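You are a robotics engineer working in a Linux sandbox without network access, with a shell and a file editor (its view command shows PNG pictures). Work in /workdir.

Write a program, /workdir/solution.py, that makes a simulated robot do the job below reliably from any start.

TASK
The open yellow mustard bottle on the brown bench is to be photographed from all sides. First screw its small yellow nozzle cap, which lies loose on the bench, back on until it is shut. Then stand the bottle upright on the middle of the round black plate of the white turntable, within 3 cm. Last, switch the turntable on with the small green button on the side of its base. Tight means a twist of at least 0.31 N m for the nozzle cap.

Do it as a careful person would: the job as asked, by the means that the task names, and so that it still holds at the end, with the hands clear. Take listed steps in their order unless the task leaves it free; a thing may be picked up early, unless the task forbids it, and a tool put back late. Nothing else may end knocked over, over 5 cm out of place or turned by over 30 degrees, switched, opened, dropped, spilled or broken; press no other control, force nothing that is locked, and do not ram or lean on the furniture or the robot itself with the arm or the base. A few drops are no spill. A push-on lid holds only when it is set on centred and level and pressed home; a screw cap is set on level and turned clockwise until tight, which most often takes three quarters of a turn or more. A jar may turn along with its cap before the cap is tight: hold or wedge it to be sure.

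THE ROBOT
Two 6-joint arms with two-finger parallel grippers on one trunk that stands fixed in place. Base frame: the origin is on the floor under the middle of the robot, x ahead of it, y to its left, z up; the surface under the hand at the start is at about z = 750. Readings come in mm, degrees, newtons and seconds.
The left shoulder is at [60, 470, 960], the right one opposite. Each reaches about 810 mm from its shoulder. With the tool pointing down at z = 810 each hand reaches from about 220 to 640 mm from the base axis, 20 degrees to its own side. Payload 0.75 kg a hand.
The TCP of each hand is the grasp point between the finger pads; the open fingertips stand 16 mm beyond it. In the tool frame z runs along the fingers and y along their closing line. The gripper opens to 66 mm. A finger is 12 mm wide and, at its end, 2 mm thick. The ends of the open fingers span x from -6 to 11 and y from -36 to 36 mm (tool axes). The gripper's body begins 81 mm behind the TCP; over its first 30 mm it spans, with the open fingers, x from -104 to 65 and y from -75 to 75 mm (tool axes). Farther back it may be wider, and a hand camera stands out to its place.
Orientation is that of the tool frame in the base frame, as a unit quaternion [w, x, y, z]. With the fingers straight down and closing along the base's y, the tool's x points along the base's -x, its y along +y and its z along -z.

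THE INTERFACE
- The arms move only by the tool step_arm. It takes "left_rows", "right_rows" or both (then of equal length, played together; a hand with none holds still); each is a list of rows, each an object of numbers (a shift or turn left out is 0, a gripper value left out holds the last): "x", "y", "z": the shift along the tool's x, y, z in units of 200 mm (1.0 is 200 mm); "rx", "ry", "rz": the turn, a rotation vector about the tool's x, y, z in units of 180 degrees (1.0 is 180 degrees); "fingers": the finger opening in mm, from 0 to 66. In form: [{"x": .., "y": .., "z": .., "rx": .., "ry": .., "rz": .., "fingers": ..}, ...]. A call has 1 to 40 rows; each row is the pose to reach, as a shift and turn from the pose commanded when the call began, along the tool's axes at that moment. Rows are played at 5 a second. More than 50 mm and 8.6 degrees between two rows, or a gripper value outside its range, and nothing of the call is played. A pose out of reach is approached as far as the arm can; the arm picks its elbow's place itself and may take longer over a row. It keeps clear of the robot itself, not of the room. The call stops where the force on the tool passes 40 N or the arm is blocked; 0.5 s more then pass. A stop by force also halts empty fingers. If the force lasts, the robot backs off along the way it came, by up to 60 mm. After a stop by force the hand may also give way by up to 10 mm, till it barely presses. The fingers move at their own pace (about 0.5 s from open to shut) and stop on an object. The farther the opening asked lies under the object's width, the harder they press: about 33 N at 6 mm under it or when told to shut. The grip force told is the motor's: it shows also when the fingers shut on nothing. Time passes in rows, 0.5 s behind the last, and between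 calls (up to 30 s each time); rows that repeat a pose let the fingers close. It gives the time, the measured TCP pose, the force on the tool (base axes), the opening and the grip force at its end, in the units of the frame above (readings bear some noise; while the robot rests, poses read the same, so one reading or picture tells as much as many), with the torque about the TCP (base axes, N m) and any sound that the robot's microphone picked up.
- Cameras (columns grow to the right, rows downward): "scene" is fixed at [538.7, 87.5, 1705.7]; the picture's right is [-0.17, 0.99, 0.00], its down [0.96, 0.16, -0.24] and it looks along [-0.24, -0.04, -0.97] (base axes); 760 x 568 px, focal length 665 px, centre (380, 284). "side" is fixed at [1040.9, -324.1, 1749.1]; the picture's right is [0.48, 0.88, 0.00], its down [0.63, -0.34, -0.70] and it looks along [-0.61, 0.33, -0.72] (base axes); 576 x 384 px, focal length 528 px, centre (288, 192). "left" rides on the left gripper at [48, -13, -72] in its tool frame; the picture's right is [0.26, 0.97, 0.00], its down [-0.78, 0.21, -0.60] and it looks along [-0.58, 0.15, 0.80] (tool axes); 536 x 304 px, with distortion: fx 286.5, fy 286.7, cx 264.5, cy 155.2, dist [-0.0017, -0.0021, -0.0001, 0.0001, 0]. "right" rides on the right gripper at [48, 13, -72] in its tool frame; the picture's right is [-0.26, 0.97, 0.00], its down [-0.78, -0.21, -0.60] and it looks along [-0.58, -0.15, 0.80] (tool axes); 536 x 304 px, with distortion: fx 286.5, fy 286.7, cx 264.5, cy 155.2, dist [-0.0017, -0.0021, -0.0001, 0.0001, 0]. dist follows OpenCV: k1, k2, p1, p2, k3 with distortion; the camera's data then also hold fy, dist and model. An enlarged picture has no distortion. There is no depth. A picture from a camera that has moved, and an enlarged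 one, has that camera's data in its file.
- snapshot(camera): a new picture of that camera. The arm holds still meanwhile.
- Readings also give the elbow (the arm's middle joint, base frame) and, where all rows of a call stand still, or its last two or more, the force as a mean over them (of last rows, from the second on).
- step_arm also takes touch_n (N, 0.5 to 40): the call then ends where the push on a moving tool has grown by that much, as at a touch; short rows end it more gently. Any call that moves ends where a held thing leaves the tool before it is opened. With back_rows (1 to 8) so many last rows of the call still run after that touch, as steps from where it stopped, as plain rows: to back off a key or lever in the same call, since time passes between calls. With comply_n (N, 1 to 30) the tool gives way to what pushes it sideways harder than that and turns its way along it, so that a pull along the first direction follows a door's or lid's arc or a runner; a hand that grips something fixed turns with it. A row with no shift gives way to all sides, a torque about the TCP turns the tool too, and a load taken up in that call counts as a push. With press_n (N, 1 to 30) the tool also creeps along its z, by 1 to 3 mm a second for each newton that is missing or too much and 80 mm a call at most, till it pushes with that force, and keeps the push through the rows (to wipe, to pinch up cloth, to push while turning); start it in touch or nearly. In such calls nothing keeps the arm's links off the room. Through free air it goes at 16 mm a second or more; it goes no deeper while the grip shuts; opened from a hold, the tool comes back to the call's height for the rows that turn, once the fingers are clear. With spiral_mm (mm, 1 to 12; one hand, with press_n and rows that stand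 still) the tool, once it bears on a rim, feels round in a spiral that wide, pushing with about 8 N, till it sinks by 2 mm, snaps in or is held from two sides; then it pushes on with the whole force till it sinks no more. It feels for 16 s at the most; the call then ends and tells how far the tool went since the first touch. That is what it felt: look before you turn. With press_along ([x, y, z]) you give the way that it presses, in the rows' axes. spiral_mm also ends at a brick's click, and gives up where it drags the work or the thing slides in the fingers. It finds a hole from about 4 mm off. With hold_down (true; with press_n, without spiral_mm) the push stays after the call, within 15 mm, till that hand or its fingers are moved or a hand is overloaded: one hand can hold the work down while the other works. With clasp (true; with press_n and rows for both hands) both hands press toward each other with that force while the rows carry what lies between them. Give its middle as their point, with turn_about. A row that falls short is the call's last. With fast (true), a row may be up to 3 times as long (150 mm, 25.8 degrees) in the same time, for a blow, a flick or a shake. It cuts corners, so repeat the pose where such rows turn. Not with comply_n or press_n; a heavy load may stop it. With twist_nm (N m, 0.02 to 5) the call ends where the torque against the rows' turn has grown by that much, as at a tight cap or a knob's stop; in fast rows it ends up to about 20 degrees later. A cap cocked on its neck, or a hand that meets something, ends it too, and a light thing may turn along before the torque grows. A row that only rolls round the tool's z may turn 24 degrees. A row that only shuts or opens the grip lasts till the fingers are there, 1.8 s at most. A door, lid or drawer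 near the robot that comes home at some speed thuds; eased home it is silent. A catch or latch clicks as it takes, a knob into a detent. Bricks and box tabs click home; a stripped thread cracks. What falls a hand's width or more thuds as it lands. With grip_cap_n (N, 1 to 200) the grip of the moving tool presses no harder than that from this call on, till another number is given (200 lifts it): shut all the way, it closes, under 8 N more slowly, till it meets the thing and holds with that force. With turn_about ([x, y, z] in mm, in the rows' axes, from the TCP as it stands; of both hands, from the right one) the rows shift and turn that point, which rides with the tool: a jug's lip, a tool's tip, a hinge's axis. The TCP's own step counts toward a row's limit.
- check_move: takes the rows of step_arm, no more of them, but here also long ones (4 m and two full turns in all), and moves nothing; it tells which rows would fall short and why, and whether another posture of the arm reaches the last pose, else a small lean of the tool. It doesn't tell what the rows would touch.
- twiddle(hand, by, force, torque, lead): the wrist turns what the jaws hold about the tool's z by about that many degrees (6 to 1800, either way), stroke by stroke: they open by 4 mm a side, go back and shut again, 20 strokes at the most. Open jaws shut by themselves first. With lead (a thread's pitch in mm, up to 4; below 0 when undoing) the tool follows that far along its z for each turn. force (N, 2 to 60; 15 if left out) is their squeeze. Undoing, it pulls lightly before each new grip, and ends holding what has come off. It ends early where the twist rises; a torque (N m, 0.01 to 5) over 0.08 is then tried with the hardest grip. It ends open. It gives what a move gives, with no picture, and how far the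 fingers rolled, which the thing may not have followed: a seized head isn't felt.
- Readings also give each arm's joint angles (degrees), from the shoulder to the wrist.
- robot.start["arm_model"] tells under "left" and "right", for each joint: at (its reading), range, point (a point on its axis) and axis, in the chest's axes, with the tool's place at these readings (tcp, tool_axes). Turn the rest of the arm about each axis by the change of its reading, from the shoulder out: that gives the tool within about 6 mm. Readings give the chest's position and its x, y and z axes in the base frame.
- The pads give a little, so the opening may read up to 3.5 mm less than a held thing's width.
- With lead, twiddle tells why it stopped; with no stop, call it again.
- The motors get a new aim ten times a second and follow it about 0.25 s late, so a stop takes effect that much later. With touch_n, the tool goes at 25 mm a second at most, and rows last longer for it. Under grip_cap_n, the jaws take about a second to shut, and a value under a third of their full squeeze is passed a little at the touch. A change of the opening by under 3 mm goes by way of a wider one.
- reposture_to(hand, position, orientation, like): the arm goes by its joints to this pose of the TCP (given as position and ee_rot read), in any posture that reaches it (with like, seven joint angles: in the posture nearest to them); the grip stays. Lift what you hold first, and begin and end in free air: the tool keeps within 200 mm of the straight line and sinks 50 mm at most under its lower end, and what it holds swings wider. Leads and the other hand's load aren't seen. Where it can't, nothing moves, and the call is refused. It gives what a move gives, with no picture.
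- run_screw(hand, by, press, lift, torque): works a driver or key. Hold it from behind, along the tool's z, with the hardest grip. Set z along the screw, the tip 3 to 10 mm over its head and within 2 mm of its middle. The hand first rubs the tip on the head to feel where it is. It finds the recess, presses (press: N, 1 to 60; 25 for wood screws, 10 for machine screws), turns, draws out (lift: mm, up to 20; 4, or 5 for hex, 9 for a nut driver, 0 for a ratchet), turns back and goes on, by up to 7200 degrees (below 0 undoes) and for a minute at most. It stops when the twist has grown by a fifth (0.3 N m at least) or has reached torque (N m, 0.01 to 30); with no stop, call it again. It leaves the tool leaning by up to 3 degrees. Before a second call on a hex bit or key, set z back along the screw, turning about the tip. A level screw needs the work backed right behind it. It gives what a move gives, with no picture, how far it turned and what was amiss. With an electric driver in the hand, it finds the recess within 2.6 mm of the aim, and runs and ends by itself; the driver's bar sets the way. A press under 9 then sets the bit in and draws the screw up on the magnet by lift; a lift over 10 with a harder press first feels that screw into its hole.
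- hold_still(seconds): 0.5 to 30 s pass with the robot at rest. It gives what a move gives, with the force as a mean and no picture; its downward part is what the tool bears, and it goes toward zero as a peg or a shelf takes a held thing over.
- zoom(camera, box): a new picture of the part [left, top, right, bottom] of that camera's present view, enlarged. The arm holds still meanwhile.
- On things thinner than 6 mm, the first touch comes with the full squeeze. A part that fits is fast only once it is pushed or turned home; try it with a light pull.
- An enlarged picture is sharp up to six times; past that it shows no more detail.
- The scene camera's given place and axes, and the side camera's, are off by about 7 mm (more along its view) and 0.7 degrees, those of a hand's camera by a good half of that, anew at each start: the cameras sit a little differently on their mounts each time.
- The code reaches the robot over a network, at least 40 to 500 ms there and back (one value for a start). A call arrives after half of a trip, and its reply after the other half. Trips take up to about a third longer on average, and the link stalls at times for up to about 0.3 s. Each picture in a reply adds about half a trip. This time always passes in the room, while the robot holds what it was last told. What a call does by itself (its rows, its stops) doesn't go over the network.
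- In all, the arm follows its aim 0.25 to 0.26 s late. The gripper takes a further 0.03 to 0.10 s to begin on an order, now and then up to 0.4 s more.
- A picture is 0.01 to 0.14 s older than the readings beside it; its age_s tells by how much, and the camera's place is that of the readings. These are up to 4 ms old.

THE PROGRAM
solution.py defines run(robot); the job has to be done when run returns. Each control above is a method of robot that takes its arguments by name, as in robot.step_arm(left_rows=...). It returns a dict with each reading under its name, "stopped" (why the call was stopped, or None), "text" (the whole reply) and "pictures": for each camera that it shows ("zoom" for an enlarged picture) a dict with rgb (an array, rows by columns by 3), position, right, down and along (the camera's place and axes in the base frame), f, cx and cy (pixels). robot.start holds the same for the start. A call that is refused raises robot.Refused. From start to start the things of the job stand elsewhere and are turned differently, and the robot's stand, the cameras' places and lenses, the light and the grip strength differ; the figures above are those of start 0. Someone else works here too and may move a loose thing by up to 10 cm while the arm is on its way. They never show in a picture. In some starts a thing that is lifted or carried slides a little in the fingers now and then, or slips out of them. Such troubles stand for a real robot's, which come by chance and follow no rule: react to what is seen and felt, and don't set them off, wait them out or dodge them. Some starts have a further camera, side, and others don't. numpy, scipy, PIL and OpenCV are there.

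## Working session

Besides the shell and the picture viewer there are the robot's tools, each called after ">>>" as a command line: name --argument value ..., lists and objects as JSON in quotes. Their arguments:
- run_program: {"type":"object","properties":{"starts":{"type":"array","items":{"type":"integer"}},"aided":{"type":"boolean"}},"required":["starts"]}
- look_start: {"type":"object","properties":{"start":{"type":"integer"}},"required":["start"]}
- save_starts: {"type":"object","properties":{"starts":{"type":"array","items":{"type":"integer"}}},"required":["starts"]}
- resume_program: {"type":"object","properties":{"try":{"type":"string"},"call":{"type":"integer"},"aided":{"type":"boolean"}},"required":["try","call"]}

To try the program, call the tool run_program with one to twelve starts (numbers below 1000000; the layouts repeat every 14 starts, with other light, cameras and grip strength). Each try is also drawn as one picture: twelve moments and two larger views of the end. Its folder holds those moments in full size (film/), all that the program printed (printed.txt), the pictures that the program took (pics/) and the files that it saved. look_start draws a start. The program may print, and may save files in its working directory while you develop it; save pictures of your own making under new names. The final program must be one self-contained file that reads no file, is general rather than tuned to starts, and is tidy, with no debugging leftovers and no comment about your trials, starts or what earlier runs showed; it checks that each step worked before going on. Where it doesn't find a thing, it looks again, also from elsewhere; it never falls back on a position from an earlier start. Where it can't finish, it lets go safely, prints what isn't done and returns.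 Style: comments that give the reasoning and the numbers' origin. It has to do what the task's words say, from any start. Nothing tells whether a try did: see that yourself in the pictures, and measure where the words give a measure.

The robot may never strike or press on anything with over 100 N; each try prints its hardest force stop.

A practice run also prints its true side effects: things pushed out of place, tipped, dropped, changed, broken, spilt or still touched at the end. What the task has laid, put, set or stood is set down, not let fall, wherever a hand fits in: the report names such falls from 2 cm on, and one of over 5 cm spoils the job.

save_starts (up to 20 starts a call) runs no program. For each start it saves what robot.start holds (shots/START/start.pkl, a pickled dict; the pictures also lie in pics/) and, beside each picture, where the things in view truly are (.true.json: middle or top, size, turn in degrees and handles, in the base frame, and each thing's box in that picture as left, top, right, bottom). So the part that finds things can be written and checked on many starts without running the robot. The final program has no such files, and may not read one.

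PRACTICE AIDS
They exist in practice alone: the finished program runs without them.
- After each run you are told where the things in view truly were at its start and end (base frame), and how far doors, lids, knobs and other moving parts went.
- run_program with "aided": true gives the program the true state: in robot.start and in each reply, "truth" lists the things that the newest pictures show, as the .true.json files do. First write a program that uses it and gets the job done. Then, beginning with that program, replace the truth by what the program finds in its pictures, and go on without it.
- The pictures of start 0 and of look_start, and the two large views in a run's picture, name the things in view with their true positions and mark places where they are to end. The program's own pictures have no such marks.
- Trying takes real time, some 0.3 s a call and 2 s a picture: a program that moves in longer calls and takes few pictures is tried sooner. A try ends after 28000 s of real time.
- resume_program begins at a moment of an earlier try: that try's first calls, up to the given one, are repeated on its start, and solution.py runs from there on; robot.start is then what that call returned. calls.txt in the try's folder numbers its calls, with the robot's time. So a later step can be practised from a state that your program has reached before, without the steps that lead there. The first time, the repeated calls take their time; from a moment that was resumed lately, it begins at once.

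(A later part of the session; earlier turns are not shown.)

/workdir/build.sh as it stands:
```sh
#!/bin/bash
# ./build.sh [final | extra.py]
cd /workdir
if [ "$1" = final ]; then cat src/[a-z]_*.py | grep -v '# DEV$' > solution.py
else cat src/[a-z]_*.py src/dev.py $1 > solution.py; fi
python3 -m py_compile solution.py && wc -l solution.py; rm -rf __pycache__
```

```bash
cd /workdir; cat src/g_job.py
```

```text
# ---------------------------------------------------------------- the job

TIGHT = 0.31  # N m
ON_CENTRE = 30.0  # mm


class Job:
    def __init__(self, robot):
        self.session = Session(robot)
        self.hands = {name: Hand(self.session, name) for name in ("left", "right")}
        self.left, self.right = self.hands.values()
        self.cameras = [camera for camera in ("scene", "side") if camera in robot.start["pictures"]]
        self.seated = self.tight = self.centred = self.turning = False
        self.screwed = 0.0  # degrees since the cap was seated

    # ------------------------------------------------------------ looking

    def fixed_view(self, camera="scene"):
        return View(self.session.call("snapshot", camera=camera)["pictures"][camera])

    def views(self):
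        """Pictures of the bench, as many as are asked for: from the fixed cameras, then from the hands."""
        for camera in self.cameras:
            yield self.fixed_view(camera)
        for hand in self.hands.values():
            side = -SENSE[hand.hand]
            hand.swing_to((np.array([250.0, 170.0 * side, TRAVEL_Z + 60]), tool_axes(-25 * side, 95)))
            view = hand.look()
            hand.park()
            yield view

    def survey(self):
        for hand in (self.right, self.left):
            hand.park()
        layout = Layout(SHUT_BOTTLE if self.seated else BOTTLE)
        for view in self.views():
            layout.add(view)
            dsurvey(view, layout)  # DEV
            if not layout.missing():
                break
        else:
            raise Setback(f"no camera finds the {' or the '.join(layout.missing())}")
        if layout.cap is not None and not self.tight:
            self.seated, layout.shape = False, BOTTLE
        return layout

    def turns(self, layout):
        """Whether the bottle has turned since the survey; switched on, the plate goes round once in 15 s."""
        for seconds in (1.0, 2.5):  # two waits, since the bottle looks the same after half a turn
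            self.session.call("hold_still", seconds=seconds)
            bottle = find_bottle(self.fixed_view(), layout.shape, layout.plate)
            if bottle is None:
                raise Setback("the bottle is lost from view")
            dlog("turned by", round(wrap(heading_of(bottle) - heading_of(layout.bottle), 180)))  # DEV
            if abs(wrap(heading_of(bottle) - heading_of(layout.bottle), 180)) > 12:
                return True
        return False

    # ------------------------------------------------------------ the bottle

    def grasp_bottle(self, hand, shape, bottle, pitch):
        """Close the hand on the bottle, coming along its x; returns its pose in the frame of the hand's readings."""
        high, look, _, grip = way_in(bottle_grip(bottle, pitch))
        heading = heading_of(bottle)

        def goal(back, up=0.0):
            return hand.toward(backed(bottle_grip(bottle, pitch), back, up), bottle, heading)

        def aim(back, up=0.0, doubt=spread(6, 6, 2, 3)):
            nonlocal bottle
            bottle = hand.locate(shape, bottle, doubt)
            return goal(back, up)

        hand.swing_to(high, grip)
        hand.go(look)
        hand.way_out = [look]
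        hand.go(aim(100, 10, spread(30, 15, 4, 5)))
        hand.go(aim(70))
        if not hand.steer(lambda: aim(70), (8, 3, 8), 2.5):
            raise Setback("the hand does not line up with the bottle")
        hand.way_out = [goal(LOOK_BACK, LOOK_UP)]
        hand.go(goal(35), step=12)
        with suppress(Setback):  # so near, glare may hide the outline; the last estimate then stands
            aim(0, 0, spread(4, 3, 1, 1))
        hand.go(goal(0), step=12)
        dtruth(self.session, "before closing")  # DEV
        hand.close(43, 58, "bottle")
        dtruth(self.session, f"closed {hand.grip}")  # DEV
        return bottle

    def move_bottle(self, layout, way):
        name, pitch, start, slide, lift, goal = way
        dlog("move", name, pitch, round(heading_of(start)), slide, lift, goal[0], round(heading_of(goal)))  # DEV
        hand = self.hands[name]
        seen = self.grasp_bottle(hand, layout.shape, start, pitch)
        grip, spin = hand.pose, turn(2, heading_of(goal) - heading_of(start))
        end = seen[0] + goal[0] - start[0] + spin @ (grip[0] - seen[0]), spin @ grip[1]
        gap = (lift - goal[0][2] + start[0][2]) * UP
        dhand(hand, layout.shape, seen, grip)  # DEV
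        try:
            if slide:
                hand.carry(backed(grip, slide), free=False)
                dtruth(self.session, "slid")  # DEV
            hand.bear(True)
            hand.carry(backed(grip, slide, lift))
            dtruth(self.session, "lifted")  # DEV
            dhand(hand, layout.shape, seen, grip)  # DEV
            hand.carry(shifted(end, gap))
            dtruth(self.session, "carried")  # DEV
            dhand(hand, layout.shape, seen, grip)  # DEV
            if goal[0][2] == PLATE_Z:  # somebody may have moved the turntable meanwhile
                plate = find_turntable(self.fixed_view())
                dlog("plate now", None if plate is None else plate[0])  # DEV
                if plate is not None and apart(plate, goal) > 8:
                    hand.carry(shifted(hand.pose, plate[0] - goal[0]))
        except Setback:
            dtruth(self.session, "setback")  # DEV
            if hand.holds and hand.loaded:  # where it came from, there is room to stand it
                hand.carry(backed(grip, slide, lift))
            raise
        finally:
            if hand.read("opening") > 20:
                hand.touch_down(lift + 30, 14)
            dtruth(self.session, "down")  # DEV
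            hand.let_go()
            hand.way_out = [backed(hand.pose, LOOK_BACK, LOOK_UP)]
            dtruth(self.session, "open")  # DEV

    # ------------------------------------------------------------ the cap

    def sight(self, shape, bottle):
        """The bottle as the empty right hand sees it from its working posture; this tells how that hand truly leans."""
        hand = self.right
        hand.swing_to(gate(bottle))
        hand.way_out = [gate(bottle)]
        for gap, doubt in ((85, spread(30, 15, 4, 5)), (55, spread(6, 6, 3, 3)), (35, spread(4, 4, 2, 2))):
            hand.go(backed(over(bottle, gap), SIGHT_BACK))
            bottle = hand.locate(shape, bottle, doubt)
        return bottle

    def grasp_cap(self, cap):
        """Close the right hand on the cap's skirt; returns the cap's pose in tool axes."""
        hand, heading = self.right, heading_of(cap)
        high, look, *_, grip = cap_way_in(cap_grip(cap))
        hand.swing_to(high, grip)
        hand.go(look)
        cap = hand.locate(CAP, cap, spread(30, 15, 3, 0.1))

        def aim(up):
            nonlocal cap
            cap = facing(hand.locate(CAP, cap, spread(6, 6, 3, 0.1)), heading)
            return hand.toward(shifted(cap_grip(cap), up * UP), cap, heading)

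        hand.go(backed(cap_grip(cap), 45, 40))
        hand.go(aim(22), step=15)
        hand.go(aim(0), step=8)
        hand.steer(lambda: aim(0), (1.5, 2.5, 2.2), 1.5)
        hand.close(31, 41, "cap")
        dtruth(self.session, f"closed {hand.grip}")  # DEV
        return composed(inverted(hand.pose), cap)

    def seat_cap(self, held, bottle):
        """Set the held cap over the bottle's neck."""
        hand, heading = self.right, heading_of(bottle)

        def above(gap):
            axes = gate(bottle)[1]
            axes = swing(axes @ held[1][:, 2], bottle[1][:, 2]) @ axes
            return hand.toward((neck(bottle, gap)[0] - axes @ held[0], axes), bottle, heading)

        def see(across, height, slide=0.3):
            """Fit both to their joint outline; returns how far the cap's foot is over the mouth."""
            nonlocal bottle, held
            if not hand.holds:
                raise Setback("the cap has slipped from the fingers")
            view = hand.look()
            points = [outline(view, blob, 220) for blob in blobs(view.yellow, 400)[:3]]
            # The hand hides the bottle's foot, so its lean is kept as it was sighted.
            (cap, bottle), share = fit_outline(
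                view, np.concatenate(points or [np.empty((0, 2))]), (CAP, composed(hand.pose, held), spread(slide, slide, slide, 0.1)),
                (BOTTLE, bottle, spread(across, height, 0.02, 2)), coarse=across)
            dfit2(view, [(CAP, cap), (BOTTLE, bottle)], share, np.concatenate(points))  # DEV
            if not share > 0.45:
                raise Setback("the right camera does not find the cap over the bottle")
            if slide > 1:
                held = composed(inverted(hand.pose), cap)
            return (cap[0] - neck(bottle)[0]) @ bottle[1][:, 2]

        def aim(gap, across, height):
            see(across, height)
            return above(gap)

        hand.swing_to(gate(bottle))
        hand.way_out = [over(bottle, 65), gate(bottle)]
        hand.go(above(65))
        see(12, 3, slide=2.0)
        hand.go(above(40), step=12)
        for _ in range(3):
            hand.go(aim(20, 4, 2), step=8)
            hand.steer(lambda: aim(20, 4, 1), (2, 2, 6), 1.5)
            hand.go(above(8), step=6)
            hand.steer(lambda: aim(8, 3, 1), (1.2, 1.2, 5), 1.5)
            dtruth(self.session, "aligned")  # DEV
            hand.touch_down(25, 5)
            dtruth(self.session, "touched")  # DEV
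            # Seated, the cap is 5 mm down over the neck; on the rim it seems 1 mm down.
            if see(3, 1) < -3.3:
                return
            hand.play([hand.command] * 3, press_n=5, spiral_mm=4)
            hand.command = hand.pose
            dtruth(self.session, "spiralled")  # DEV
            if see(3, 1) < -3.3:
                return
            hand.go(shifted(hand.pose, 15 * UP), step=6)
        raise Setback("the cap does not go over the neck")

    def fetch_cap(self, cap, bottle):
        hand = self.right
        held = self.grasp_cap(cap)
        home = hand.pose
        try:
            hand.carry(shifted(home, 39 * UP))
            hand.carry(aloft(home), stretch=130)
            held = composed(inverted(hand.pose), hand.locate(CAP, composed(hand.pose, held), spread(3, 3, 3, 0.1)))
            dlog("in hand", held[0], held[1][:, 2] * 57)  # DEV
            self.seat_cap(held, bottle)
        except Setback:
            dtruth(self.session, "setback")  # DEV
            if hand.read("opening") > 5:
                hand.swing_to(aloft(home), home)
                hand.go(shifted(home, 30 * UP))
                hand.touch_down(50, 4)
            raise
        self.seated, self.screwed = True, 0.0

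    def grasp_seated_cap(self, bottle):
        hand = self.right
        hand.swing_to(gate(bottle))
        hand.way_out = [over(bottle, 65), gate(bottle)]
        for gap, doubt in ((65, spread(10, 3, 0.02, 2)), (35, spread(4, 2, 0.02, 2)), (12, spread(3, 1, 0.02, 1))):
            hand.go(over(bottle, gap), step=12)
            bottle = hand.locate(SHUT_BOTTLE, bottle, doubt)
        hand.steer(lambda: over(bottle, 1 - SHUT_DEPTH), (2, 3, 2), 2)
        hand.close(31, 41, "cap")

    def screw(self):
        """Turn the gripped cap clockwise until it is tight."""
        hand, running = self.right, []

        def twist():
            return -np.dot(hand.read("wrist_torque"), hand.pose[1][:, 2])

        def roll(degrees, **options):
            before = hand.joints[5]
            stopped = hand.roll(degrees, 1.0, **options)
            self.screwed += hand.joints[5] - before
            dlog("   roll", round(self.screwed, 1), hand.pose[0], "tw", round(twist(), 2), "lag", round(hand.lag[5], 2), hand.read("opening"), stopped or "")  # DEV
            if not hand.holds:
                raise Setback("the fingers have slipped off the cap")
            return stopped

        while self.screwed < 900:
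            if hand.joints[5] > 140:  # the wrist ends at 175 degrees
                position = hand.pose[0]
                hand.let_go()
                hand.roll(-150 - hand.joints[5], 8.0)
                hand.steer(lambda: (position, hand.pose[1]), (2, 3, 2), 2)
                hand.close(31, 41, "cap")
                dtruth(self.session, f"regripped {hand.grip}")  # DEV
            # The wrist gains 0.18 N m a degree against a tight cap and stops 0.25 s late: at a degree a row that is 0.2 N m.
            if not roll(20, twist_nm=0.15) and twist() < 0.25:
                running.append(twist())
                continue
            # The reading holds the wrist's own friction too, so the twist counts from what it was while the cap ran free.
            free, twists = np.median(running or [0.1]), [0.0]
            for step in range(45):
                roll(1.0)
                twists.append(twist() - free)
                most = np.convolve(twists, (0.5, 0.5)).max()
                if most > TIGHT + 0.24 or (step > 6 and most < 0.1):
                    break
            if most > TIGHT + 0.07:
                return
        raise Setback("the cap does not get tight")

    def shut_bottle(self, layout):
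        bottle, cap, margin = layout.capping()
        dlog("capping margin", round(margin))  # DEV
        if margin < 12:
            way, better = layout.move_for(layout.workplaces())
            dlog("better", round(better))  # DEV
            if way is not None and better > max(margin + 8, 0):
                return self.move_bottle(layout, way)
            if margin < -10:
                raise Setback("there is no place where both hands get at the bottle")
        seen = self.sight(layout.shape, broadside(bottle))
        self.right.park()
        self.grasp_bottle(self.left, layout.shape, bottle, HOLD_PITCH)
        self.left.touch_down(10, 5)
        dtruth(self.session, "pressed")  # DEV
        if self.seated:
            self.grasp_seated_cap(seen)
        else:
            self.fetch_cap(cap, seen)
        self.screw()
        dtruth(self.session, "tight")  # DEV
        self.tight = True

    # ------------------------------------------------------------ the button

    def press_button(self, layout):
        for button, name, pitch in layout.button_presses():
            hand, touch = self.hands[name], button_touch(button, pitch)
            high, look, *_ = button_way_in(touch)
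            dlog("press", name, pitch, button[0])  # DEV
            hand.swing_to(high, touch)
            hand.go(look)
            button = find_button(hand.look(), button)
            if button is not None:
                break
            hand.park()
        else:
            raise Setback("the green button is on no side of the base that a hand reaches")

        def aim(back, up=0.0):
            nonlocal button
            button = find_button(hand.look(), button)
            if button is None:
                raise Setback("the green button is lost from view")
            return backed(button_touch(button, pitch), back, up)

        # Shut fingers hide the button, so they stay open until the hand is lined up.
        hand.way_out = [backed(button_touch(button, pitch), 60, 70)]
        hand.go(backed(button_touch(button, pitch), 45, 25), step=15)
        hand.go(aim(22, 2), step=10)
        hand.steer(lambda: aim(20), (3.5, 3, 3.5), 3, tries=4)
        hand.fingers(0)
        hand.go(backed(button_touch(button, pitch), 12), step=6)
        # The button gives at about 4 N and the turntable slides away at 8, so the push ends at the click.
        for _ in range(14):
            stopped = hand.nudge(2 * button[1][:, 0])
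            dlog("   push", hand.pose[0] - button_touch(button, pitch)[0])  # DEV
            if stopped or "click" in self.session.readings["text"]:
                break
        hand.way_out.insert(0, backed(hand.pose, 25, 5))

    # ------------------------------------------------------------ the whole

    def clear(self):
        """Open both hands, whose loads have been set down, and take them away."""
        for hand in (self.right, self.left):
            if hand.grip is not None:
                hand.let_go()
            with suppress(Setback):
                hand.withdraw()
            if hand.read("opening") < OPEN - 5:
                hand.fingers(OPEN)

    def advance(self):
        """Take the step that a fresh look calls for; False if there is none left."""
        layout = self.survey()
        if not self.tight:
            self.shut_bottle(layout)
            return True
        off_centre = apart(layout.bottle, layout.plate)
        dlog("off centre", round(off_centre))  # DEV
        self.centred = off_centre < ON_CENTRE
        self.turning = off_centre < PLATE_RADIUS and self.turns(layout)
        if self.turning:
            return False
        if off_centre > ON_CENTRE - 10:  # the rest is for the camera's error
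            way, margin = layout.move_for(layout.plate_places())
            dlog("plate margin", round(margin))  # DEV
            if way is None or margin < -10:
                raise Setback("no hand can bring the bottle to the plate")
            self.move_bottle(layout, way)
        else:
            self.press_button(layout)
        return True


def run(robot):
    job = Job(robot)
    dstart(job)  # DEV
    for hand in (job.right, job.left):
        hand.park()
        hand.calibrate()
    for _ in range(14):
        try:
            if not job.advance():
                break
        except Setback as setback:
            print(f"Setback: {setback}.")
            dlog("SETBACK", setback)  # DEV
        job.clear()
    for done, step in ((job.tight, "the cap is not screwed tight"), (job.centred, "the bottle is not on the plate's middle"),
                       (job.turning, "the turntable is not switched on")):
        if not done:
            print(f"Not done: {step}.")
```

```bash
cd /workdir; ./build.sh; cat tmp/res.py; cat tmp/slides.py; cat tmp/lg.sh tmp/sv.sh; ls runs | tail -30
```

```text
1570 solution.py
import sys,glob,re
for d in sorted(glob.glob(f'/workdir/runs/{sys.argv[1]}_*'), key=lambda d:int(d.split('start')[-1])):
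    L=open(d+'/log.txt').read().split('\n'); print('==',d.split('/')[-1], open(d+'/printed.txt').read().strip().replace('\n',' | ')[-400:])
    out=[]
    for i,l in enumerate(L):
        n=l.split(']')[0][1:]; r=l.split(']',1)[-1].strip()
        if r.startswith('capping'): out.append('cm'+r.split()[-1])
        elif r.startswith('move'): w=r.split(); out.append(f'{n}:mv {w[1][0]}{w[2]} s{w[4]} l{w[5]}')
        elif r.startswith('SETBACK'): out.append(f'{n}:SB')
        elif r.startswith('off centre'): out.append('oc'+r.split()[-1])
        elif r.startswith('press '): out.append(f'{n}:press')
        elif r.startswith('TEXT'):
            t=r.split(' ',2)[2]
            if 'torque grew' in t: continue
            out.append(f'{n}:'+('spiral' if 'first touch' in t else t[:70]))
        elif r.startswith('tight') or r.startswith('T tight'):
            p=L[i-1].split(); out.append(f"{n}:tight {p[p.index('roll')+1]} {p[p.index('tw')+1]}")
    print('  ',', '.join(out))
import sys,glob,re
for d in sorted(glob.glob(f'/workdir/runs/{sys.argv[1]}_*'), key=lambda d:int(d.split('start')[-1])):
    out=[]
    for l in open(d+'/log.txt'):
        m=re.search(r'T (lifted|carried|down|open|tight|touched|pressed|setback).*mus \[([^]]*)\] y(\S+) t(\d+)(.*)',l)
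        if m: out.append(f"{m[1][:4]} z{float(m[2].split(',')[2]):.0f}t{m[4]}"+(re.sub(r'[ .]+',' ',m[5]) if m[1] in('tight','touched') else ''))
        m=re.search(r'in-hand (None|\[[^]]*\])',l)
        if m: out.append('('+(m[1] if m[1]=='None' else m[1][1:-1].split()[-1])+')')
    print(d.split('_')[-1],' '.join(out))
#!/bin/bash
# lg.sh dir from to
sed -n "/$2/,${3:-\$}p" /workdir/runs/$1*/log.txt | sed 's/T  noz.*t[0-9]* \[/T [/; s/\.0,/,/g; s/\.0\]/]/g; s/  */ /g; s/\[ /[/g' | cut -c1-190
#!/bin/bash
# sv.sh run from-regex exclude-regex
for d in /workdir/runs/$1*; do echo == ${d##*/}; tail -1 $d/printed.txt; sed -n "/$2/,\$p" $d/log.txt | grep -v '^ \|^,\|STATE' | sed 's/T\(.*\) noz \[[^]]*\] y[-0-9.]* /T\1 /; s/\.0,/,/g; s/\.0\]/]/g; s/  */ /g; s/\[ /[/g' | grep -v "${3:-XXXX}" | cut -c1-${4:-170}; done
025_start0
026_start0
026_start2
026_start4
026_start7
027_start2
028_start2
029_start7
030_start0
030_start10
030_start4
030_start7
031_start0
031_start10
031_start4
032_start13
032_start2
032_start7
032_start9
033_start7
034_start0
034_start1
034_start10
034_start11
034_start12
034_start3
034_start4
034_start5
034_start6
034_start8
```

>>> run_program --starts '[100,101,102,103,104,105,106,107,108,109,110,111]' --aided true

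```text
start 100: the program ran to its end; ended at 426 s after 247 calls; force stops 0; side effects: none; picture: runs/035_start100/film.png
truly, at the start (base frame, mm): mustard bottle middle [510.0, -114.0, 830.0], turned 180.0 degrees; photo turntable top [470.0, 150.0, 797.0], turned 0.0 degrees; turntable button middle [373.0, 92.0, 769.0], slid to -0.0 (shut 0.0, open 2.0); turntable plate middle [470.0, 150.0, 793.0], turned to -0.0 degrees (shut 0.0, open 90.0); photo turntable middle [470.0, 150.0, 768.0], turned -90.0 degrees; nozzle cap middle [400.0, -100.0, 767.0], turned -180.0 degrees; battery pack middle [576.0, 150.0, 769.0], turned -90.0 degrees
truly, at the end (base frame, mm): mustard bottle middle [470.0, 147.0, 877.0], turned -12.0 degrees; photo turntable top [470.0, 150.0, 797.0], turned -24.0 degrees; turntable button middle [373.0, 92.0, 769.0], slid to -0.0 (shut 0.0, open 2.0); nozzle cap middle [470.0, 147.0, 966.0], turned 134.0 degrees
truly, parts that move: turntable button slides from 0 (shut) to 2 (open) mm: -0 at the start, -0 to 1.3 on the way, -0 at the end; turntable plate turns from 0 (shut) to 90 (open) degrees: -0 at the start, -8.3 to 191.5 on the way, 191.5 at the end

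start 101: the program ran to its end; ended at 426 s after 249 calls; force stops 0; side effects: none; picture: runs/035_start101/film.png
truly, at the start (base frame, mm): mustard bottle middle [420.0, 56.0, 830.0], turned 180.0 degrees; photo turntable top [420.0, 200.0, 797.0], turned 0.0 degrees; turntable button middle [323.0, 142.0, 769.0], slid to -0.0 (shut 0.0, open 2.0); turntable plate middle [420.0, 200.0, 793.0], turned to -0.0 degrees (shut 0.0, open 90.0); photo turntable middle [420.0, 200.0, 768.0], turned -90.0 degrees; nozzle cap middle [350.0, -188.0, 767.0], turned -180.0 degrees; battery pack middle [526.0, 200.0, 769.0], turned -90.0 degrees; soup can middle [570.0, -288.0, 801.0], turned 180.0 degrees
truly, at the end (base frame, mm): mustard bottle middle [418.0, 204.0, 877.0], turned 113.0 degrees; photo turntable top [420.0, 200.0, 797.0], turned -10.0 degrees; turntable button middle [323.0, 142.0, 769.0], slid to -0.0 (shut 0.0, open 2.0); nozzle cap middle [418.0, 204.0, 966.0], turned -175.0 degrees
truly, parts that move: turntable button slides from 0 (shut) to 2 (open) mm: -0 at the start, -0 to 1.9 on the way, -0 at the end; turntable plate turns from 0 (shut) to 90 (open) degrees: -0 at the start, -0.6 to 208.5 on the way, 208.5 at the end

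start 102: the program ran to its end; ended at 403 s after 244 calls; force stops 0; side effects: none; picture: runs/035_start102/film.png
truly, at the start (base frame, mm): mustard bottle middle [563.0, -51.0, 830.0], turned 180.0 degrees; photo turntable top [470.0, 200.0, 797.0], turned 0.0 degrees; turntable button middle [373.0, 142.0, 769.0], slid to -0.0 (shut 0.0, open 2.0); nozzle cap middle [400.0, -99.0, 767.0], turned -180.0 degrees; turntable plate middle [470.0, 200.0, 793.0], turned to -0.0 degrees (shut 0.0, open 90.0); photo turntable middle [470.0, 200.0, 768.0], turned -90.0 degrees; soup can middle [620.0, -199.0, 801.0], turned 180.0 degrees; battery pack middle [576.0, 200.0, 769.0], turned -90.0 degrees
truly, at the end (base frame, mm): mustard bottle middle [475.0, 196.0, 877.0], turned -123.0 degrees; photo turntable top [470.0, 200.0, 797.0], turned -19.0 degrees; turntable button middle [373.0, 142.0, 769.0], slid to -0.0 (shut 0.0, open 2.0); nozzle cap middle [475.0, 196.0, 966.0], turned 55.0 degrees
truly, parts that move: turntable button slides from 0 (shut) to 2 (open) mm: -0 at the start, -0 to 0.7 on the way, -0 at the end; turntable plate turns from 0 (shut) to 90 (open) degrees: -0 at the start, -0 to 197.2 on the way, 197.2 at the end

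start 103: the program ran to its end; ended at 441 s after 236 calls; force stops 0; side effects: none; picture: runs/035_start103/film.png
truly, at the start (base frame, mm): mustard bottle middle [370.0, 26.0, 830.0], turned 180.0 degrees; photo turntable top [520.0, 200.0, 797.0], turned 0.0 degrees; turntable button middle [423.0, 142.0, 769.0], slid to -0.0 (shut 0.0, open 2.0); nozzle cap middle [308.0, -130.0, 767.0], turned -180.0 degrees; turntable plate middle [520.0, 200.0, 793.0], turned to -0.0 degrees (shut 0.0, open 90.0); soup can middle [528.0, -230.0, 801.0], turned 180.0 degrees; photo turntable middle [520.0, 200.0, 768.0], turned -90.0 degrees; battery pack middle [626.0, 200.0, 769.0], turned -90.0 degrees
truly, at the end (base frame, mm): mustard bottle middle [521.0, 195.0, 877.0], turned 97.0 degrees; photo turntable top [520.0, 200.0, 797.0], turned 11.0 degrees; turntable button middle [423.0, 142.0, 769.0], slid to -0.0 (shut 0.0, open 2.0); nozzle cap middle [521.0, 195.0, 966.0], turned 166.0 degrees
truly, parts that move: turntable button slides from 0 (shut) to 2 (open) mm: -0 at the start, -0 to 1.3 on the way, -0 at the end; turntable plate turns from 0 (shut) to 90 (open) degrees: -0 at the start, -0.2 to 212.1 on the way, 212.1 at the end

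start 104: the program ran to its end; ended at 411 s after 249 calls; force stops 0; side effects: none; picture: runs/035_start104/film.png
truly, at the start (base frame, mm): mustard bottle middle [389.0, -147.0, 830.0], turned 180.0 degrees; photo turntable top [470.0, 150.0, 797.0], turned 0.0 degrees; turntable button middle [373.0, 92.0, 769.0], slid to -0.0 (shut 0.0, open 2.0); turntable plate middle [470.0, 150.0, 793.0], turned to -0.0 degrees (shut 0.0, open 90.0); photo turntable middle [470.0, 150.0, 768.0], turned -90.0 degrees; nozzle cap middle [400.0, -245.0, 767.0], turned 180.0 degrees; battery pack middle [576.0, 150.0, 769.0], turned -90.0 degrees
truly, at the end (base frame, mm): mustard bottle middle [471.0, 149.0, 877.0], turned -77.0 degrees; photo turntable top [470.0, 150.0, 797.0], turned -21.0 degrees; turntable button middle [373.0, 92.0, 769.0], slid to -0.0 (shut 0.0, open 2.0); nozzle cap middle [471.0, 149.0, 966.0], turned 133.0 degrees
truly, parts that move: turntable button slides from 0 (shut) to 2 (open) mm: -0 at the start, -0 to 1.3 on the way, -0 at the end; turntable plate turns from 0 (shut) to 90 (open) degrees: -0 at the start, -0 to 197.5 on the way, 197.5 at the end

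start 105: the program ran to its end; ended at 386 s after 239 calls; force stops 0; side effects: none; picture: runs/035_start105/film.png
truly, at the start (base frame, mm): mustard bottle middle [391.0, -55.0, 830.0], turned 180.0 degrees; photo turntable top [470.0, 150.0, 797.0], turned 0.0 degrees; turntable button middle [373.0, 92.0, 769.0], slid to -0.0 (shut 0.0, open 2.0); turntable plate middle [470.0, 150.0, 793.0], turned to -0.0 degrees (shut 0.0, open 90.0); nozzle cap middle [287.0, -180.0, 767.0], turned -180.0 degrees; photo turntable middle [470.0, 150.0, 768.0], turned -90.0 degrees; soup can middle [507.0, -280.0, 801.0], turned 180.0 degrees; battery pack middle [576.0, 150.0, 769.0], turned -90.0 degrees
truly, at the end (base frame, mm): mustard bottle middle [473.0, 147.0, 877.0], turned -133.0 degrees; photo turntable top [470.0, 150.0, 797.0], turned -34.0 degrees; turntable button middle [373.0, 92.0, 769.0], slid to -0.0 (shut 0.0, open 2.0); soup can middle [507.0, -280.0, 801.0], turned 180.0 degrees; nozzle cap middle [473.0, 147.0, 966.0], turned 21.0 degrees
truly, parts that move: turntable button slides from 0 (shut) to 2 (open) mm: -0 at the start, -0 to 1.1 on the way, -0 at the end; turntable plate turns from 0 (shut) to 90 (open) degrees: -0 at the start, -0.1 to 189.6 on the way, 189.6 at the end

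start 106: the program ran to its end; ended at 369 s after 230 calls; force stops 0; side effects: none; picture: runs/035_start106/film.png
truly, at the start (base frame, mm): mustard bottle middle [453.0, -168.0, 830.0], turned 180.0 degrees; photo turntable top [470.0, 100.0, 797.0], turned 0.0 degrees; turntable button middle [373.0, 42.0, 769.0], slid to -0.0 (shut 0.0, open 2.0); nozzle cap middle [353.0, -230.0, 767.0], turned 180.0 degrees; turntable plate middle [470.0, 100.0, 793.0], turned to -0.0 degrees (shut 0.0, open 90.0); photo turntable middle [470.0, 100.0, 768.0], turned -90.0 degrees; soup can middle [573.0, -330.0, 801.0], turned 180.0 degrees; battery pack middle [576.0, 100.0, 769.0], turned -90.0 degrees
truly, at the end (base frame, mm): mustard bottle middle [471.0, 95.0, 877.0], turned -128.0 degrees; photo turntable top [470.0, 100.0, 797.0], turned -25.0 degrees; turntable button middle [373.0, 42.0, 769.0], slid to -0.0 (shut 0.0, open 2.0)
truly, parts that move: turntable button slides from 0 (shut) to 2 (open) mm: -0 at the start, -0 to 1.8 on the way, -0 at the end; turntable plate turns from 0 (shut) to 90 (open) degrees: -0 at the start, -0 to 200.1 on the way, 200.1 at the end

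start 107: the program ran to its end; ended at 388 s after 249 calls; force stops 0; side effects: none; picture: runs/035_start107/film.png
truly, at the start (base frame, mm): mustard bottle middle [327.0, -112.0, 830.0], turned 180.0 degrees; photo turntable top [470.0, 200.0, 797.0], turned 0.0 degrees; turntable button middle [373.0, 142.0, 769.0], slid to -0.0 (shut 0.0, open 2.0); turntable plate middle [470.0, 200.0, 793.0], turned to -0.0 degrees (shut 0.0, open 90.0); photo turntable middle [470.0, 200.0, 768.0], turned -90.0 degrees; battery pack middle [576.0, 200.0, 769.0], turned -90.0 degrees; nozzle cap middle [400.0, -235.0, 767.0], turned -180.0 degrees
truly, at the end (base frame, mm): mustard bottle middle [473.0, 194.0, 877.0], turned -123.0 degrees; photo turntable top [470.0, 200.0, 797.0], turned -36.0 degrees; turntable button middle [373.0, 142.0, 769.0], slid to -0.0 (shut 0.0, open 2.0); nozzle cap middle [473.0, 194.0, 966.0], turned 118.0 degrees
truly, parts that move: turntable button slides from 0 (shut) to 2 (open) mm: -0 at the start, -0 to 1.5 on the way, -0 at the end; turntable plate turns from 0 (shut) to 90 (open) degrees: -0 at the start, -0 to 192.6 on the way, 192.6 at the end

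start 108: the program ran to its end; ended at 839 s after 505 calls; force stops 0; side effects: none; picture: runs/035_start108/film.png
truly, at the start (base frame, mm): mustard bottle middle [316.0, -46.0, 830.0], turned 180.0 degrees; photo turntable top [520.0, 200.0, 797.0], turned 0.0 degrees; turntable button middle [423.0, 142.0, 769.0], slid to -0.0 (shut 0.0, open 2.0); nozzle cap middle [319.0, -130.0, 767.0], turned 180.0 degrees; turntable plate middle [520.0, 200.0, 793.0], turned to -0.0 degrees (shut 0.0, open 90.0); soup can middle [539.0, -230.0, 801.0], turned 180.0 degrees; photo turntable middle [520.0, 200.0, 768.0], turned -90.0 degrees; battery pack middle [626.0, 200.0, 769.0], turned -90.0 degrees
truly, at the end (base frame, mm): mustard bottle middle [300.0, -1.0, 830.0], turned -91.0 degrees; photo turntable top [520.0, 200.0, 797.0], turned 0.0 degrees; turntable button middle [423.0, 142.0, 769.0], slid to -0.0 (shut 0.0, open 2.0); turntable plate middle [520.0, 200.0, 793.0], turned to -0.0 degrees (shut 0.0, open 90.0); photo turntable middle [520.0, 200.0, 768.0], turned -90.0 degrees; nozzle cap middle [319.0, -130.0, 767.0], turned 180.0 degrees; battery pack middle [626.0, 200.0, 769.0], turned -90.0 degrees
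truly, parts that move: turntable button slides from 0 (shut) to 2 (open) mm: -0 at the start, -0 to -0 on the way, -0 at the end; turntable plate turns from 0 (shut) to 90 (open) degrees: -0 at the start, -0 to -0 on the way, -0 at the end
Setback: the right camera does not find the cap.
Setback: the right camera does not find the cap.
Setback: the right camera does not find the cap.
Setback: the right camera does not find the cap.
Setback: the right camera does not find the cap.
Setback: the right camera does not find the cap.
Setback: the right camera does not find the cap.
Setback: the right camera does not find the cap.
Setback: the right camera does not find the cap.
Setback: the right camera does not find the cap.
Setback: the right camera does not find the cap.
Setback: the right camera does not find the cap.
Not done: the cap is not screwed tight.
Not done: the bottle is not on the plate's middle.
Not done: the turntable is not switched on.

start 109: the program ran to its end; ended at 357 s after 235 calls; force stops 0; side effects: none; picture: runs/035_start109/film.png
truly, at the start (base frame, mm): mustard bottle middle [484.0, -122.0, 830.0], turned 180.0 degrees; photo turntable top [470.0, 100.0, 797.0], turned 0.0 degrees; turntable button middle [373.0, 42.0, 769.0], slid to -0.0 (shut 0.0, open 2.0); turntable plate middle [470.0, 100.0, 793.0], turned to -0.0 degrees (shut 0.0, open 90.0); photo turntable middle [470.0, 100.0, 768.0], turned -90.0 degrees; nozzle cap middle [341.0, -230.0, 767.0], turned 180.0 degrees; battery pack middle [576.0, 100.0, 769.0], turned -90.0 degrees; soup can middle [561.0, -330.0, 801.0], turned 180.0 degrees
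truly, at the end (base frame, mm): mustard bottle middle [474.0, 92.0, 877.0], turned -162.0 degrees; photo turntable top [470.0, 100.0, 797.0], turned -49.0 degrees; turntable button middle [373.0, 42.0, 769.0], slid to -0.0 (shut 0.0, open 2.0)
truly, parts that move: turntable button slides from 0 (shut) to 2 (open) mm: -0 at the start, -0 to 1.1 on the way, -0 at the end; turntable plate turns from 0 (shut) to 90 (open) degrees: -0 at the start, -0 to 188 on the way, 188 at the end

start 110: the program ran to its end; ended at 451 s after 303 calls; force stops 0; side effects: none; picture: runs/035_start110/film.png
truly, at the start (base frame, mm): mustard bottle middle [378.0, -150.0, 830.0], turned 180.0 degrees; photo turntable top [420.0, 100.0, 797.0], turned 0.0 degrees; turntable button middle [323.0, 42.0, 769.0], slid to -0.0 (shut 0.0, open 2.0); turntable plate middle [420.0, 100.0, 793.0], turned to -0.0 degrees (shut 0.0, open 90.0); photo turntable middle [420.0, 100.0, 768.0], turned -90.0 degrees; battery pack middle [526.0, 100.0, 769.0], turned -90.0 degrees; nozzle cap middle [417.0, -230.0, 767.0], turned -180.0 degrees
truly, at the end (base frame, mm): mustard bottle middle [423.0, 96.0, 877.0], turned -115.0 degrees; photo turntable top [420.0, 100.0, 797.0], turned -34.0 degrees; turntable button middle [323.0, 42.0, 769.0], slid to -0.0 (shut 0.0, open 2.0)
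truly, parts that move: turntable button slides from 0 (shut) to 2 (open) mm: -0 at the start, -0 to 1.7 on the way, -0 at the end; turntable plate turns from 0 (shut) to 90 (open) degrees: -0 at the start, -0.1 to 192.2 on the way, 192.2 at the end

start 111: the program ran to its end; ended at 389 s after 287 calls; force stops 0; side effects: none; picture: runs/035_start111/film.png
truly, at the start (base frame, mm): mustard bottle middle [377.0, 12.0, 830.0], turned 180.0 degrees; photo turntable top [570.0, 150.0, 797.0], turned 0.0 degrees; turntable button middle [473.0, 92.0, 769.0], slid to -0.0 (shut 0.0, open 2.0); nozzle cap middle [351.0, -180.0, 767.0], turned -180.0 degrees; turntable plate middle [570.0, 150.0, 793.0], turned to -0.0 degrees (shut 0.0, open 90.0); photo turntable middle [570.0, 150.0, 768.0], turned -90.0 degrees; soup can middle [571.0, -280.0, 801.0], turned 180.0 degrees
truly, at the end (base frame, mm): mustard bottle middle [567.0, 148.0, 877.0], turned -132.0 degrees; photo turntable top [570.0, 150.0, 797.0], turned -88.0 degrees; turntable button middle [473.0, 92.0, 769.0], slid to -0.0 (shut 0.0, open 2.0)
truly, parts that move: turntable button slides from 0 (shut) to 2 (open) mm: -0 at the start, -0 to 0.8 on the way, -0 at the end; turntable plate turns from 0 (shut) to 90 (open) degrees: -0 at the start, -1.3 to 163.9 on the way, 163.9 at the end
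```

```bash
cd /workdir; python3 tmp/res.py 035 | cut -c1-420; python3 tmp/slides.py 035; sed -n 1,80p runs/035_start108/log.txt | cut -c1-170
```

```text
== 035_start100 
   cm-68, 7:mv r55 s0 l90, cm11, 161:tight 349.7 0.62, oc229, 172:mv l25 s0 l90, oc3, 223:press, 239:heard: click, oc3
== 035_start101 
   cm-66, 5:mv l55 s0 l90, cm30, 115:spiral, 161:tight 356.1 0.67, oc264, 172:mv l10 s0 l90, oc4, 226:press, 241:heard: click, oc4
== 035_start102 
   cm-93, 6:mv r55 s80 l30, cm18, 156:tight 352.1 0.65, oc253, 167:mv l40 s0 l90, oc6, 219:press, 236:heard: click, oc6
== 035_start103 
   cm-22, 5:mv l55 s0 l30, cm15, 151:tight 355.7 0.66, oc266, 162:mv l40 s0 l90, oc4, 214:press, 228:heard: click, oc6
== 035_start104 
   cm-42, 6:mv r70 s0 l30, cm36, 158:tight 356.6 0.71, oc272, 169:mv l40 s0 l90, oc3, 224:press, 241:heard: click, oc2
== 035_start105 
   cm-15, 6:mv r55 s0 l30, cm22, 155:tight 352.2 0.65, oc231, 166:mv l40 s0 l90, oc4, 217:press, 231:heard: click, oc4
== 035_start106 
   cm-96, 5:mv r70 s0 l30, cm38, 143:tight 354.0 0.64, oc212, 154:mv l40 s0 l90, oc4, 205:press, 222:heard: click, oc5
== 035_start107 
   cm-22, 6:mv r70 s0 l30, cm44, 164:tight 353.9 0.65, oc276, 175:mv l25 s0 l90, oc7, 226:press, 241:heard: click, oc8
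== 035_start108 cap. | Setback: the right camera does not find the cap. | Setback: the right camera does not find the cap. | Setback: the right camera does not find the cap. | Setback: the right camera does not find the cap. | Setback: the right camera does not find the cap. | Not done: the cap is not screwed tight. | Not done: the bottle is not on the plate's middle. | Not done: the turntable is not switched on.
   cm-22, 5:mv r70 s0 l30, cm20, 72:SB, cm21, 107:SB, cm21, 142:SB, cm23, 177:SB, cm23, 212:SB, cm24, 247:SB, cm24, 282:SB, cm24, 317:SB, cm20, 352:SB, cm18, 387:SB, cm15, 422:SB, cm12, 457:SB, cm10, 465:mv l55 s0 l30
== 035_start109 
   cm-62, 5:mv r55 s0 l30, cm32, 151:tight 349.9 0.66, oc234, 162:mv l40 s0 l90, oc9, 212:press, 227:heard: click, oc10
== 035_start110 
   cm-57, 6:mv r55 s0 l90, cm3, 60:mv r55 s0 l90, cm19, 215:tight 356.7 0.67, oc237, 226:mv l40 s0 l90, oc5, 280:press, 295:heard: click, oc4
== 035_start111 
   cm-22, 5:mv r55 s0 l30, cm21, 151:tight 354.0 0.62, oc265, 162:mv l25 s0 l90, oc21, 216:mv l25 s0 l30, oc3, 261:press, 279:heard: click, oc3
start100 (1.3) lift z923t1 (1.9) carr z927t4 (1.4) down z832t4 open z830t0 pres z830t0 touc z830t0 [-1 0 93 ] tigh z831t2 [-1 -2 89 ] (1.8) lift z920t0 (1.3) carr z916t1 (None) down z877t0 open z877t0
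start101 (-1.4) lift z921t0 (-0.8) carr z926t3 (-0.7) down z830t0 open z830t0 pres z830t0 touc z830t0 [ 2 3 97 ] tigh z830t0 [ 1 0 89 ] (None) lift z919t0 (3.4) carr z922t2 (2.8) down z877t0 open z877t0
start102 (-0.8) lift z862t1 (-0.4) carr z864t2 (-0.6) down z831t2 open z830t0 pres z830t0 touc z830t0 [-1 -1 93 ] tigh z831t2 [-3 -2 89 ] (0.1) lift z917t1 (2.6) carr z917t1 (2.2) down z877t0 open z877t0
start103 (-1.7) lift z863t2 (-1.) carr z866t6 (-0.6) down z830t1 open z830t0 pres z830t0 touc z830t0 [ 0 0 93 ] tigh z830t1 [-1 0 89 ] (0.5) lift z923t1 (-3.9) carr z922t2 (0.8) down z877t1 open z877t0
start104 (1.2) lift z865t1 (1.3) carr z855t3 (1.7) down z830t0 open z830t0 pres z830t0 touc z830t1 [ 0 0 93 ] tigh z830t0 [ 0 0 89 ] (None) lift z920t1 (0.9) carr z921t1 (-0.6) down z877t0 open z877t0
start105 (-1.3) lift z861t1 (-0.7) carr z881t6 (-1.4) down z830t1 open z830t0 pres z830t0 touc z830t0 [ 0 0 93 ] tigh z830t0 [ 1 0 89 ] (5.4) lift z923t1 (4.6) carr z922t2 (4.4) down z877t0 open z877t0
start106 (-0.4) lift z861t0 (-0.4) carr z862t1 (-0.6) down z830t0 open z830t0 pres z830t0 touc z830t0 [ 0 0 93 ] tigh z830t1 [-1 0 89 ] (-1.3) lift z922t1 (-1.1) carr z922t1 (-1.2) down z877t0 open z877t0
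start107 (-0.5) lift z863t0 (-0.5) carr z861t3 (-1.) down z830t0 open z830t0 pres z830t0 touc z830t1 [ 1 0 93 ] tigh z830t1 [ 1 0 89 ] (1.6) lift z918t0 (2.2) carr z915t1 (-0.8) down z877t0 open z877t0
start108 (1.8) lift z861t0 (2.3) carr z858t3 (1.) down z831t3 open z830t0 pres z830t0 pres z830t0 pres z830t0 pres z830t0 pres z830t0 pres z830t0 pres z830t0 pres z830t0 pres z830t0 pres z830t0 pres z830t0 pres z830t0 (-1.7) lift z861t1 (-1.2) carr z861t1 (-1.) down z830t1 open z830t0
start109 (1.5) lift z831t2 (-31.5) carr z830t0 (-31.6) down z831t2 open z830t0 pres z830t0 touc z830t0 [ 0 0 93 ] tigh z830t0 [ 0 0 89 ] (-0.6) lift z920t1 (-1.) carr z918t1 (-2.3) down z877t0 open z877t0
start110 (-2.3) lift z920t0 (-1.8) carr z927t5 (-2.1) down z830t0 open z830t0 (1.6) lift z925t1 (2.3) carr z920t1 (1.9) down z830t0 open z830t0 pres z830t0 touc z830t0 [ 0 0 93 ] tigh z831t1 [-1 -2 88 ] (None) lift z922t1 (-1.1) carr z921t1 (3.1) down z877t2 open z877t0
start111 (1.4) lift z857t1 (1.6) carr z855t3 (1.4) down z830t0 open z830t0 pres z830t0 touc z830t0 [ 1 0 93 ] tigh z831t1 [ 0 -2 89 ] (0.6) lift z919t1 (0.3) carr z930t3 (2.3) down z877t1 open z877t0 (-4.3) lift z907t1 (-4.7) carr z903t1 (-4.8) down z878t1 open z877t0
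[1]    mv r [ 263.2 -519.5 1076.6] err [ 3.2  0.5 -3.4] [0.3 0.9 0.1] q [-14 -28 113   0  95   1] 65.7 
[3]    mv l [ 263.9  519.5 1076.1] err [ 3.9 -0.5 -3.9] [-0.4  1.  -0.4] q [-14 -27 113   0  95   1] 65.7 
[5] survey (array([326., -52., 750.]), 0) (array([ 329., -136.,  750.]), 0) (array([530., 193., 797.]), 0) 40
[5] capping margin -22
[5] better 18
[5] move right 70 0 0 30 [310.   0. 750.] 88
[6]    mv r [ 196.8  -53.2 1054. ] err [ 0.1 -2.5 -6. ] [-1.3  0.5 -0. ] q [ 81  13  76 -20  89  81] 65.7 
[7]    mv r [195.9 -52.7 881.7] err [-0.8 -2.  -3.5] [-0.  -0.1  0.1] q [ 81  21  99 -24  59  93] 65.7 
[8]     fit bottle [0.86, 0.87] [314.8 -62.8 744.2] up [1.6 1.1] hd 0
[9]    mv r [218.9 -60.7 855.8] err [-0.6  0.6  0.9] [ 0.2  0.1 -0.1] q [ 77  23 100 -22  55  89] 65.7 
[10]     fit bottle [0.85, 0.73] [314.7 -61.4 746.8] up [1.8 1.1] hd 0
[11]    mv r [249.6 -58.7 849.6] err [0.2 1.  1.8] [-0.   0.1  0.1] q [ 73  26  98 -22  54  85] 65.7 
[12]     fit bottle [0.87, 0.77] [314.8 -59.7 747. ] up [1.9 0.9] hd 0
[12]      steer [0.7 0.5 2.4] [-0.1  0.1  0. ]
[13]    mv r [284.6 -59.1 849. ] err [-0.  -0.7  0.7] [ 0.   0.2 -0.3] q [ 68  27  95 -21  54  80] 65.7 
[14]     fit bottle [0.77, 0.77] [314.9 -57.7 745.7] up [2.5 0.5] hd 0
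[15]    mv r [320.2 -56.  846.9] err [-0.6  1.1 -0.5] [-0.1  0.2 -0.1] q [ 64  30  90 -20  54  75] 65.7 
[16]    T before closing noz [319.0, -130.0, 767.0] y180.0 t0 | mus [316.0, -46.0, 830.0] y180.0 t0 [  3. -84. -63.]
[18]    T closed 53.4 noz [319.0, -130.0, 767.0] y180.0 t0 | mus [316.0, -47.0, 830.0] y-180.0 t0 [  3. -83. -63.]
[19]     fit bottle [0.84] [313.8 -54.3 747.6] up [ 3.2 -1. ] hd 0
[19]    in-hand [-0.1  1.4  1.8] 53.4
[20]    mv r [320.2 -57.2 877.7] err [-0.9 -1.3  0.6] [-0.2  0.1 -0. ] q [ 64  27  88 -18  59  73] 53.4 
[21]    T lifted noz [319.0, -130.0, 767.0] y180.0 t0 | mus [316.0, -48.0, 861.0] y180.0 t0 [  3. -82. -94.]
[22]     fit bottle [0.92, 0.48] [313.6 -55.6 778.7] up [ 3.  -0.7] hd 0
[22]    in-hand [0.3 1.9 2.3] 53.4
[23]    mv r [316.2 -45.7 878.2] err [0.5 0.  0.6] [ 0.1  0.  -0.1] q [ 64  26  90 -16  53  55] 53.4 
[24]    mv r [310.7 -36.3 877.4] err [-0.4 -2.1 -0.1] [-0.2  0.  -0.1] q [ 63  25  92 -11  49  34] 53.4 
[25]    mv r [308.  -21.9 882.6] err [1.4 0.8 5.3] [ 0.6 -0.5  0. ] q [62 25 91 -5 46 12] 53.4 
[26]    mv r [300.9 -11.9 876.6] err [-1.1 -0.7 -0.6] [-0.3  0.1  0.2] q [ 61  27  89   3  47 -12] 53.4 
[27]    mv r [298.3   0.6 876.6] err [ 0.8  0.3 -0.5] [ 0.1 -0.2  0.2] q [ 60  30  85  10  50 -34] 53.4 
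[28]    T carried noz [319.0, -130.0, 767.0] y180.0 t0 | mus [296.0, 6.0, 858.0] y-92.0 t3 [  23. -136.  -91.]
[29]     fit bottle [0.98, 0.44] [299.3  -4.6 776.2] up [0.3 1.7] hd 89
[29]    in-hand [ 0.3 -0.2  1. ] 53.4
[30]      down [299.4   1.6 874.8] -1.1 [-3.8, -4.2, 1.1] [-0.1 -0.7 -0.4  0.2 -0.4  0.1] 
[31]      down [300.3   3.  869.9] 0.0 [0.3, 0.7, 1.5] [-0.1 -0.8 -0.1  0.1 -0.4  0.1] 
[32]      down [300.4   3.4 864.7] 0.8 [2.1, 3.6, 3.0] [-0.1 -0.8  0.   0.2 -0.3 -0. ] 
[33]      down [300.1   2.7 858.5] 0.6 [-0.1, 2.4, 2.3] [-0.  -0.7 -0.1 -0.  -0.4  0.2] 
[34]      down [300.4   3.2 852.7] 0.8 [1.1, 3.2, 2.4] [-0.  -0.8  0.1  0.  -0.5  0.2] 
[35]      down [300.5   3.6 849.8] 3.9 [2.9, 3.7, 6.6] [-0.1 -0.5 -0.   0.  -0.4  0.1] 
[36]      down [301.2   5.3 849.9] 10.0 [-1.4, -2.3, 11.4] [-0.1  0.   0.3 -0.  -0.7 -0.1] 
[37]      down [302.5   7.4 849.5] 15.6 [-0.1, -0.9, 13.8] [-0.   0.5  0.4 -0.1 -0.5  0. ] 
[38]    T down noz [319.0, -130.0, 767.0] y180.0 t0 | mus [299.0, 13.0, 831.0] y-92.0 t3 [  20. -143.  -64.]
[41]    T open noz [319.0, -130.0, 767.0] y180.0 t0 | mus [303.0, 11.0, 830.0] y-91.0 t0 [  16. -141.  -63.]
[42]    mv r [ 300.8 -122.1  885.2] err [2.3 0.5 1. ] [ 0.4  0.1 -0.2] q [ 50  11 113  17  41 -50] 66.0 
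[44]    mv r [ 263.7 -519.3 1076.6] err [ 3.7  0.7 -3.4] [0.2 0.8 0.4] q [-14 -28 113   0  95   1] 66.0 
[45] survey (array([313.,   5., 750.]), 87) (array([ 329., -136.,  750.]), 0) (array([530., 193., 797.]), 0) 40
[45] capping margin 20
[46]    mv r [ 282.3  -59.2 1054.1] err [ 0.9 -2.3 -5.9] [-0.8  0.5 -0.2] q [62 23 59  0 99 64] 66.0 
[47]    mv r [ 259.4    8.9 1011.8] err [ 1.3  1.5 -1.2] [0.2 0.1 0.1] q [67 35 48  0 97 70] 66.0 
[48]     fit bottle [0.93, 0.93] [290.6   2.4 750.5] up [3.2 0.3] hd -92
[49]    mv r [248.3   4.9 974.3] err [-1.7 -1.  -8.7] [-1.1  0.6  0.1] q [67 35 55  3 93 70] 66.0 
[50]     fit bottle [0.99, 0.88] [292.3   2.5 749.9] up [3.3 0.2] hd -93
[51]    mv r [250.3   6.6 960.6] err [-0.9  0.7 -1.8] [0.1 0.  0.2] q [67 34 58  3 89 70] 66.0 
[52]     fit bottle [1.0] [293.1   2.7 749.9] up [3.3 0.1] hd -93
[53]    mv r [ 280.2  -56.  1062.6] err [-1.2  0.9  2.6] [ 0.1 -0.2  0.1] q [62 23 57  0 99 65] 66.0 
[54]    mv r [ 262.3 -519.7 1077.2] err [ 2.3  0.3 -2.8] [0.3 1.1 0.2] q [-14 -28 113   0  96   1] 66.0 
[55]    mv l [ 319.7  131.9 1058.4] err [ 1.4  1.1 -1.6] [0.1 0.2 0.4] q [ 28  -1 125 -84 -63  57] 65.7 
[56]    mv l [321.  127.7 871.3] err [ 2.7 -3.1  3. ] [-0.  -0.7 -0.5] q [ 28  31 129 -69 -72  18] 65.7 
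[57]     fit bottle [0.92, 0.88] [344.5  11.4 748.7] up [1.  1.6] hd -90
[58]    mv l [349.7 106.9 844.7] err [ 3.5 -2.6  2.7] [-0.6 -1.1  0.1] q [ 30  39 122 -64 -73  17] 65.7 
[59]     fit bottle [0.78, 0.69] [339.4  17.1 746.4] up [2.1 1.4] hd -91
[60]    mv l [343.4  85.8 827.6] err [-0.1 -0.  -1.3] [ 0.2 -0.2  0.2] q [ 33  42 119 -62 -72  19] 65.7 
[61]     fit bottle [0.81, 0.81] [338.4  16.3 745.9] up [2.1 1.1] hd -91
[61]      steer [-1.8 -0.8  1.7] [ 0.3  0.1 -0.2]
[62]    mv l [340.8  50.1 827.6] err [-0.2  1.2 -0.8] [-0.1  0.3 -0.3] q [ 38  44 114 -59 -69  22] 65.7 
[63]     fit bottle [0.82, 0.82] [334.3  16.8 746.8] up [2.3 0.7] hd -91
[64]    mv l [337.1  12.8 829.3] err [ 0.6 -1.2 -0.2] [-0.2 -0.1  0.1] q [ 43  45 110 -55 -65  23] 65.7 
[65]    T before closing noz [319.0, -130.0, 767.0] y180.0 t0 | mus [303.0, 10.0, 830.0] y-92.0 t0 [  16. -140.  -63.]
[67]    T closed 50.5 noz [319.0, -130.0, 767.0] y180.0 t0 | mus [304.0, 10.0, 830.0] y-92.0 t0 [  15. -140.  -63.]
[68]      down [337.8  11.  829.1] 5.9 [-6.3, 7.5, 10.6] [ 0.   0.2 -0.1  0.3  0.4 -0.1] 
[69]    T pressed noz [319.0, -130.0, 767.0] y180.0 t0 | mus [305.0, 9.0, 830.0] y-93.0 t0 [  14. -139.  -63.]
[70]    mv r [ 291.7 -185.2 1055.3] err [-0.9 -3.9 -4.7] [-0.9  0.8 -0.3] q [51  2 88  0 91  0] 66.0 
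[71]    mv r [ 292.1 -179.9  898.2] err [-0.5  1.4  0.2] [-0.1 -0.1  0.2] q [ 51  10 110   0  61   0] 66.0 
[72]     fit cap []
[72] SETBACK the right camera does not find the cap
[76]    mv l [342.8 144.5 864.5] err [-1.3  1.3 -0.7] [-0.1  0.3  0.2] q [ 24  33 127 -71 -74  21] 66.1 
[78]    mv r [ 263.2 -518.9 1076.4] err [ 3.2  1.1 -3.6] [0.2 0.8 0.5] q [-14 -28 113   0  95   1] 66.0 
[79]    mv l [ 260.8  519.7 1071.8] err [ 0.8 -0.3 -8.2] [-0.1  1.5  0.1] q [-14 -28 114   0  95   1] 66.1 
[80] survey (array([315.,   3., 750.]), 87) (array([ 329., -136.,  750.]), 0) (array([530., 193., 797.]), 0) 40
[80] capping margin 21
```

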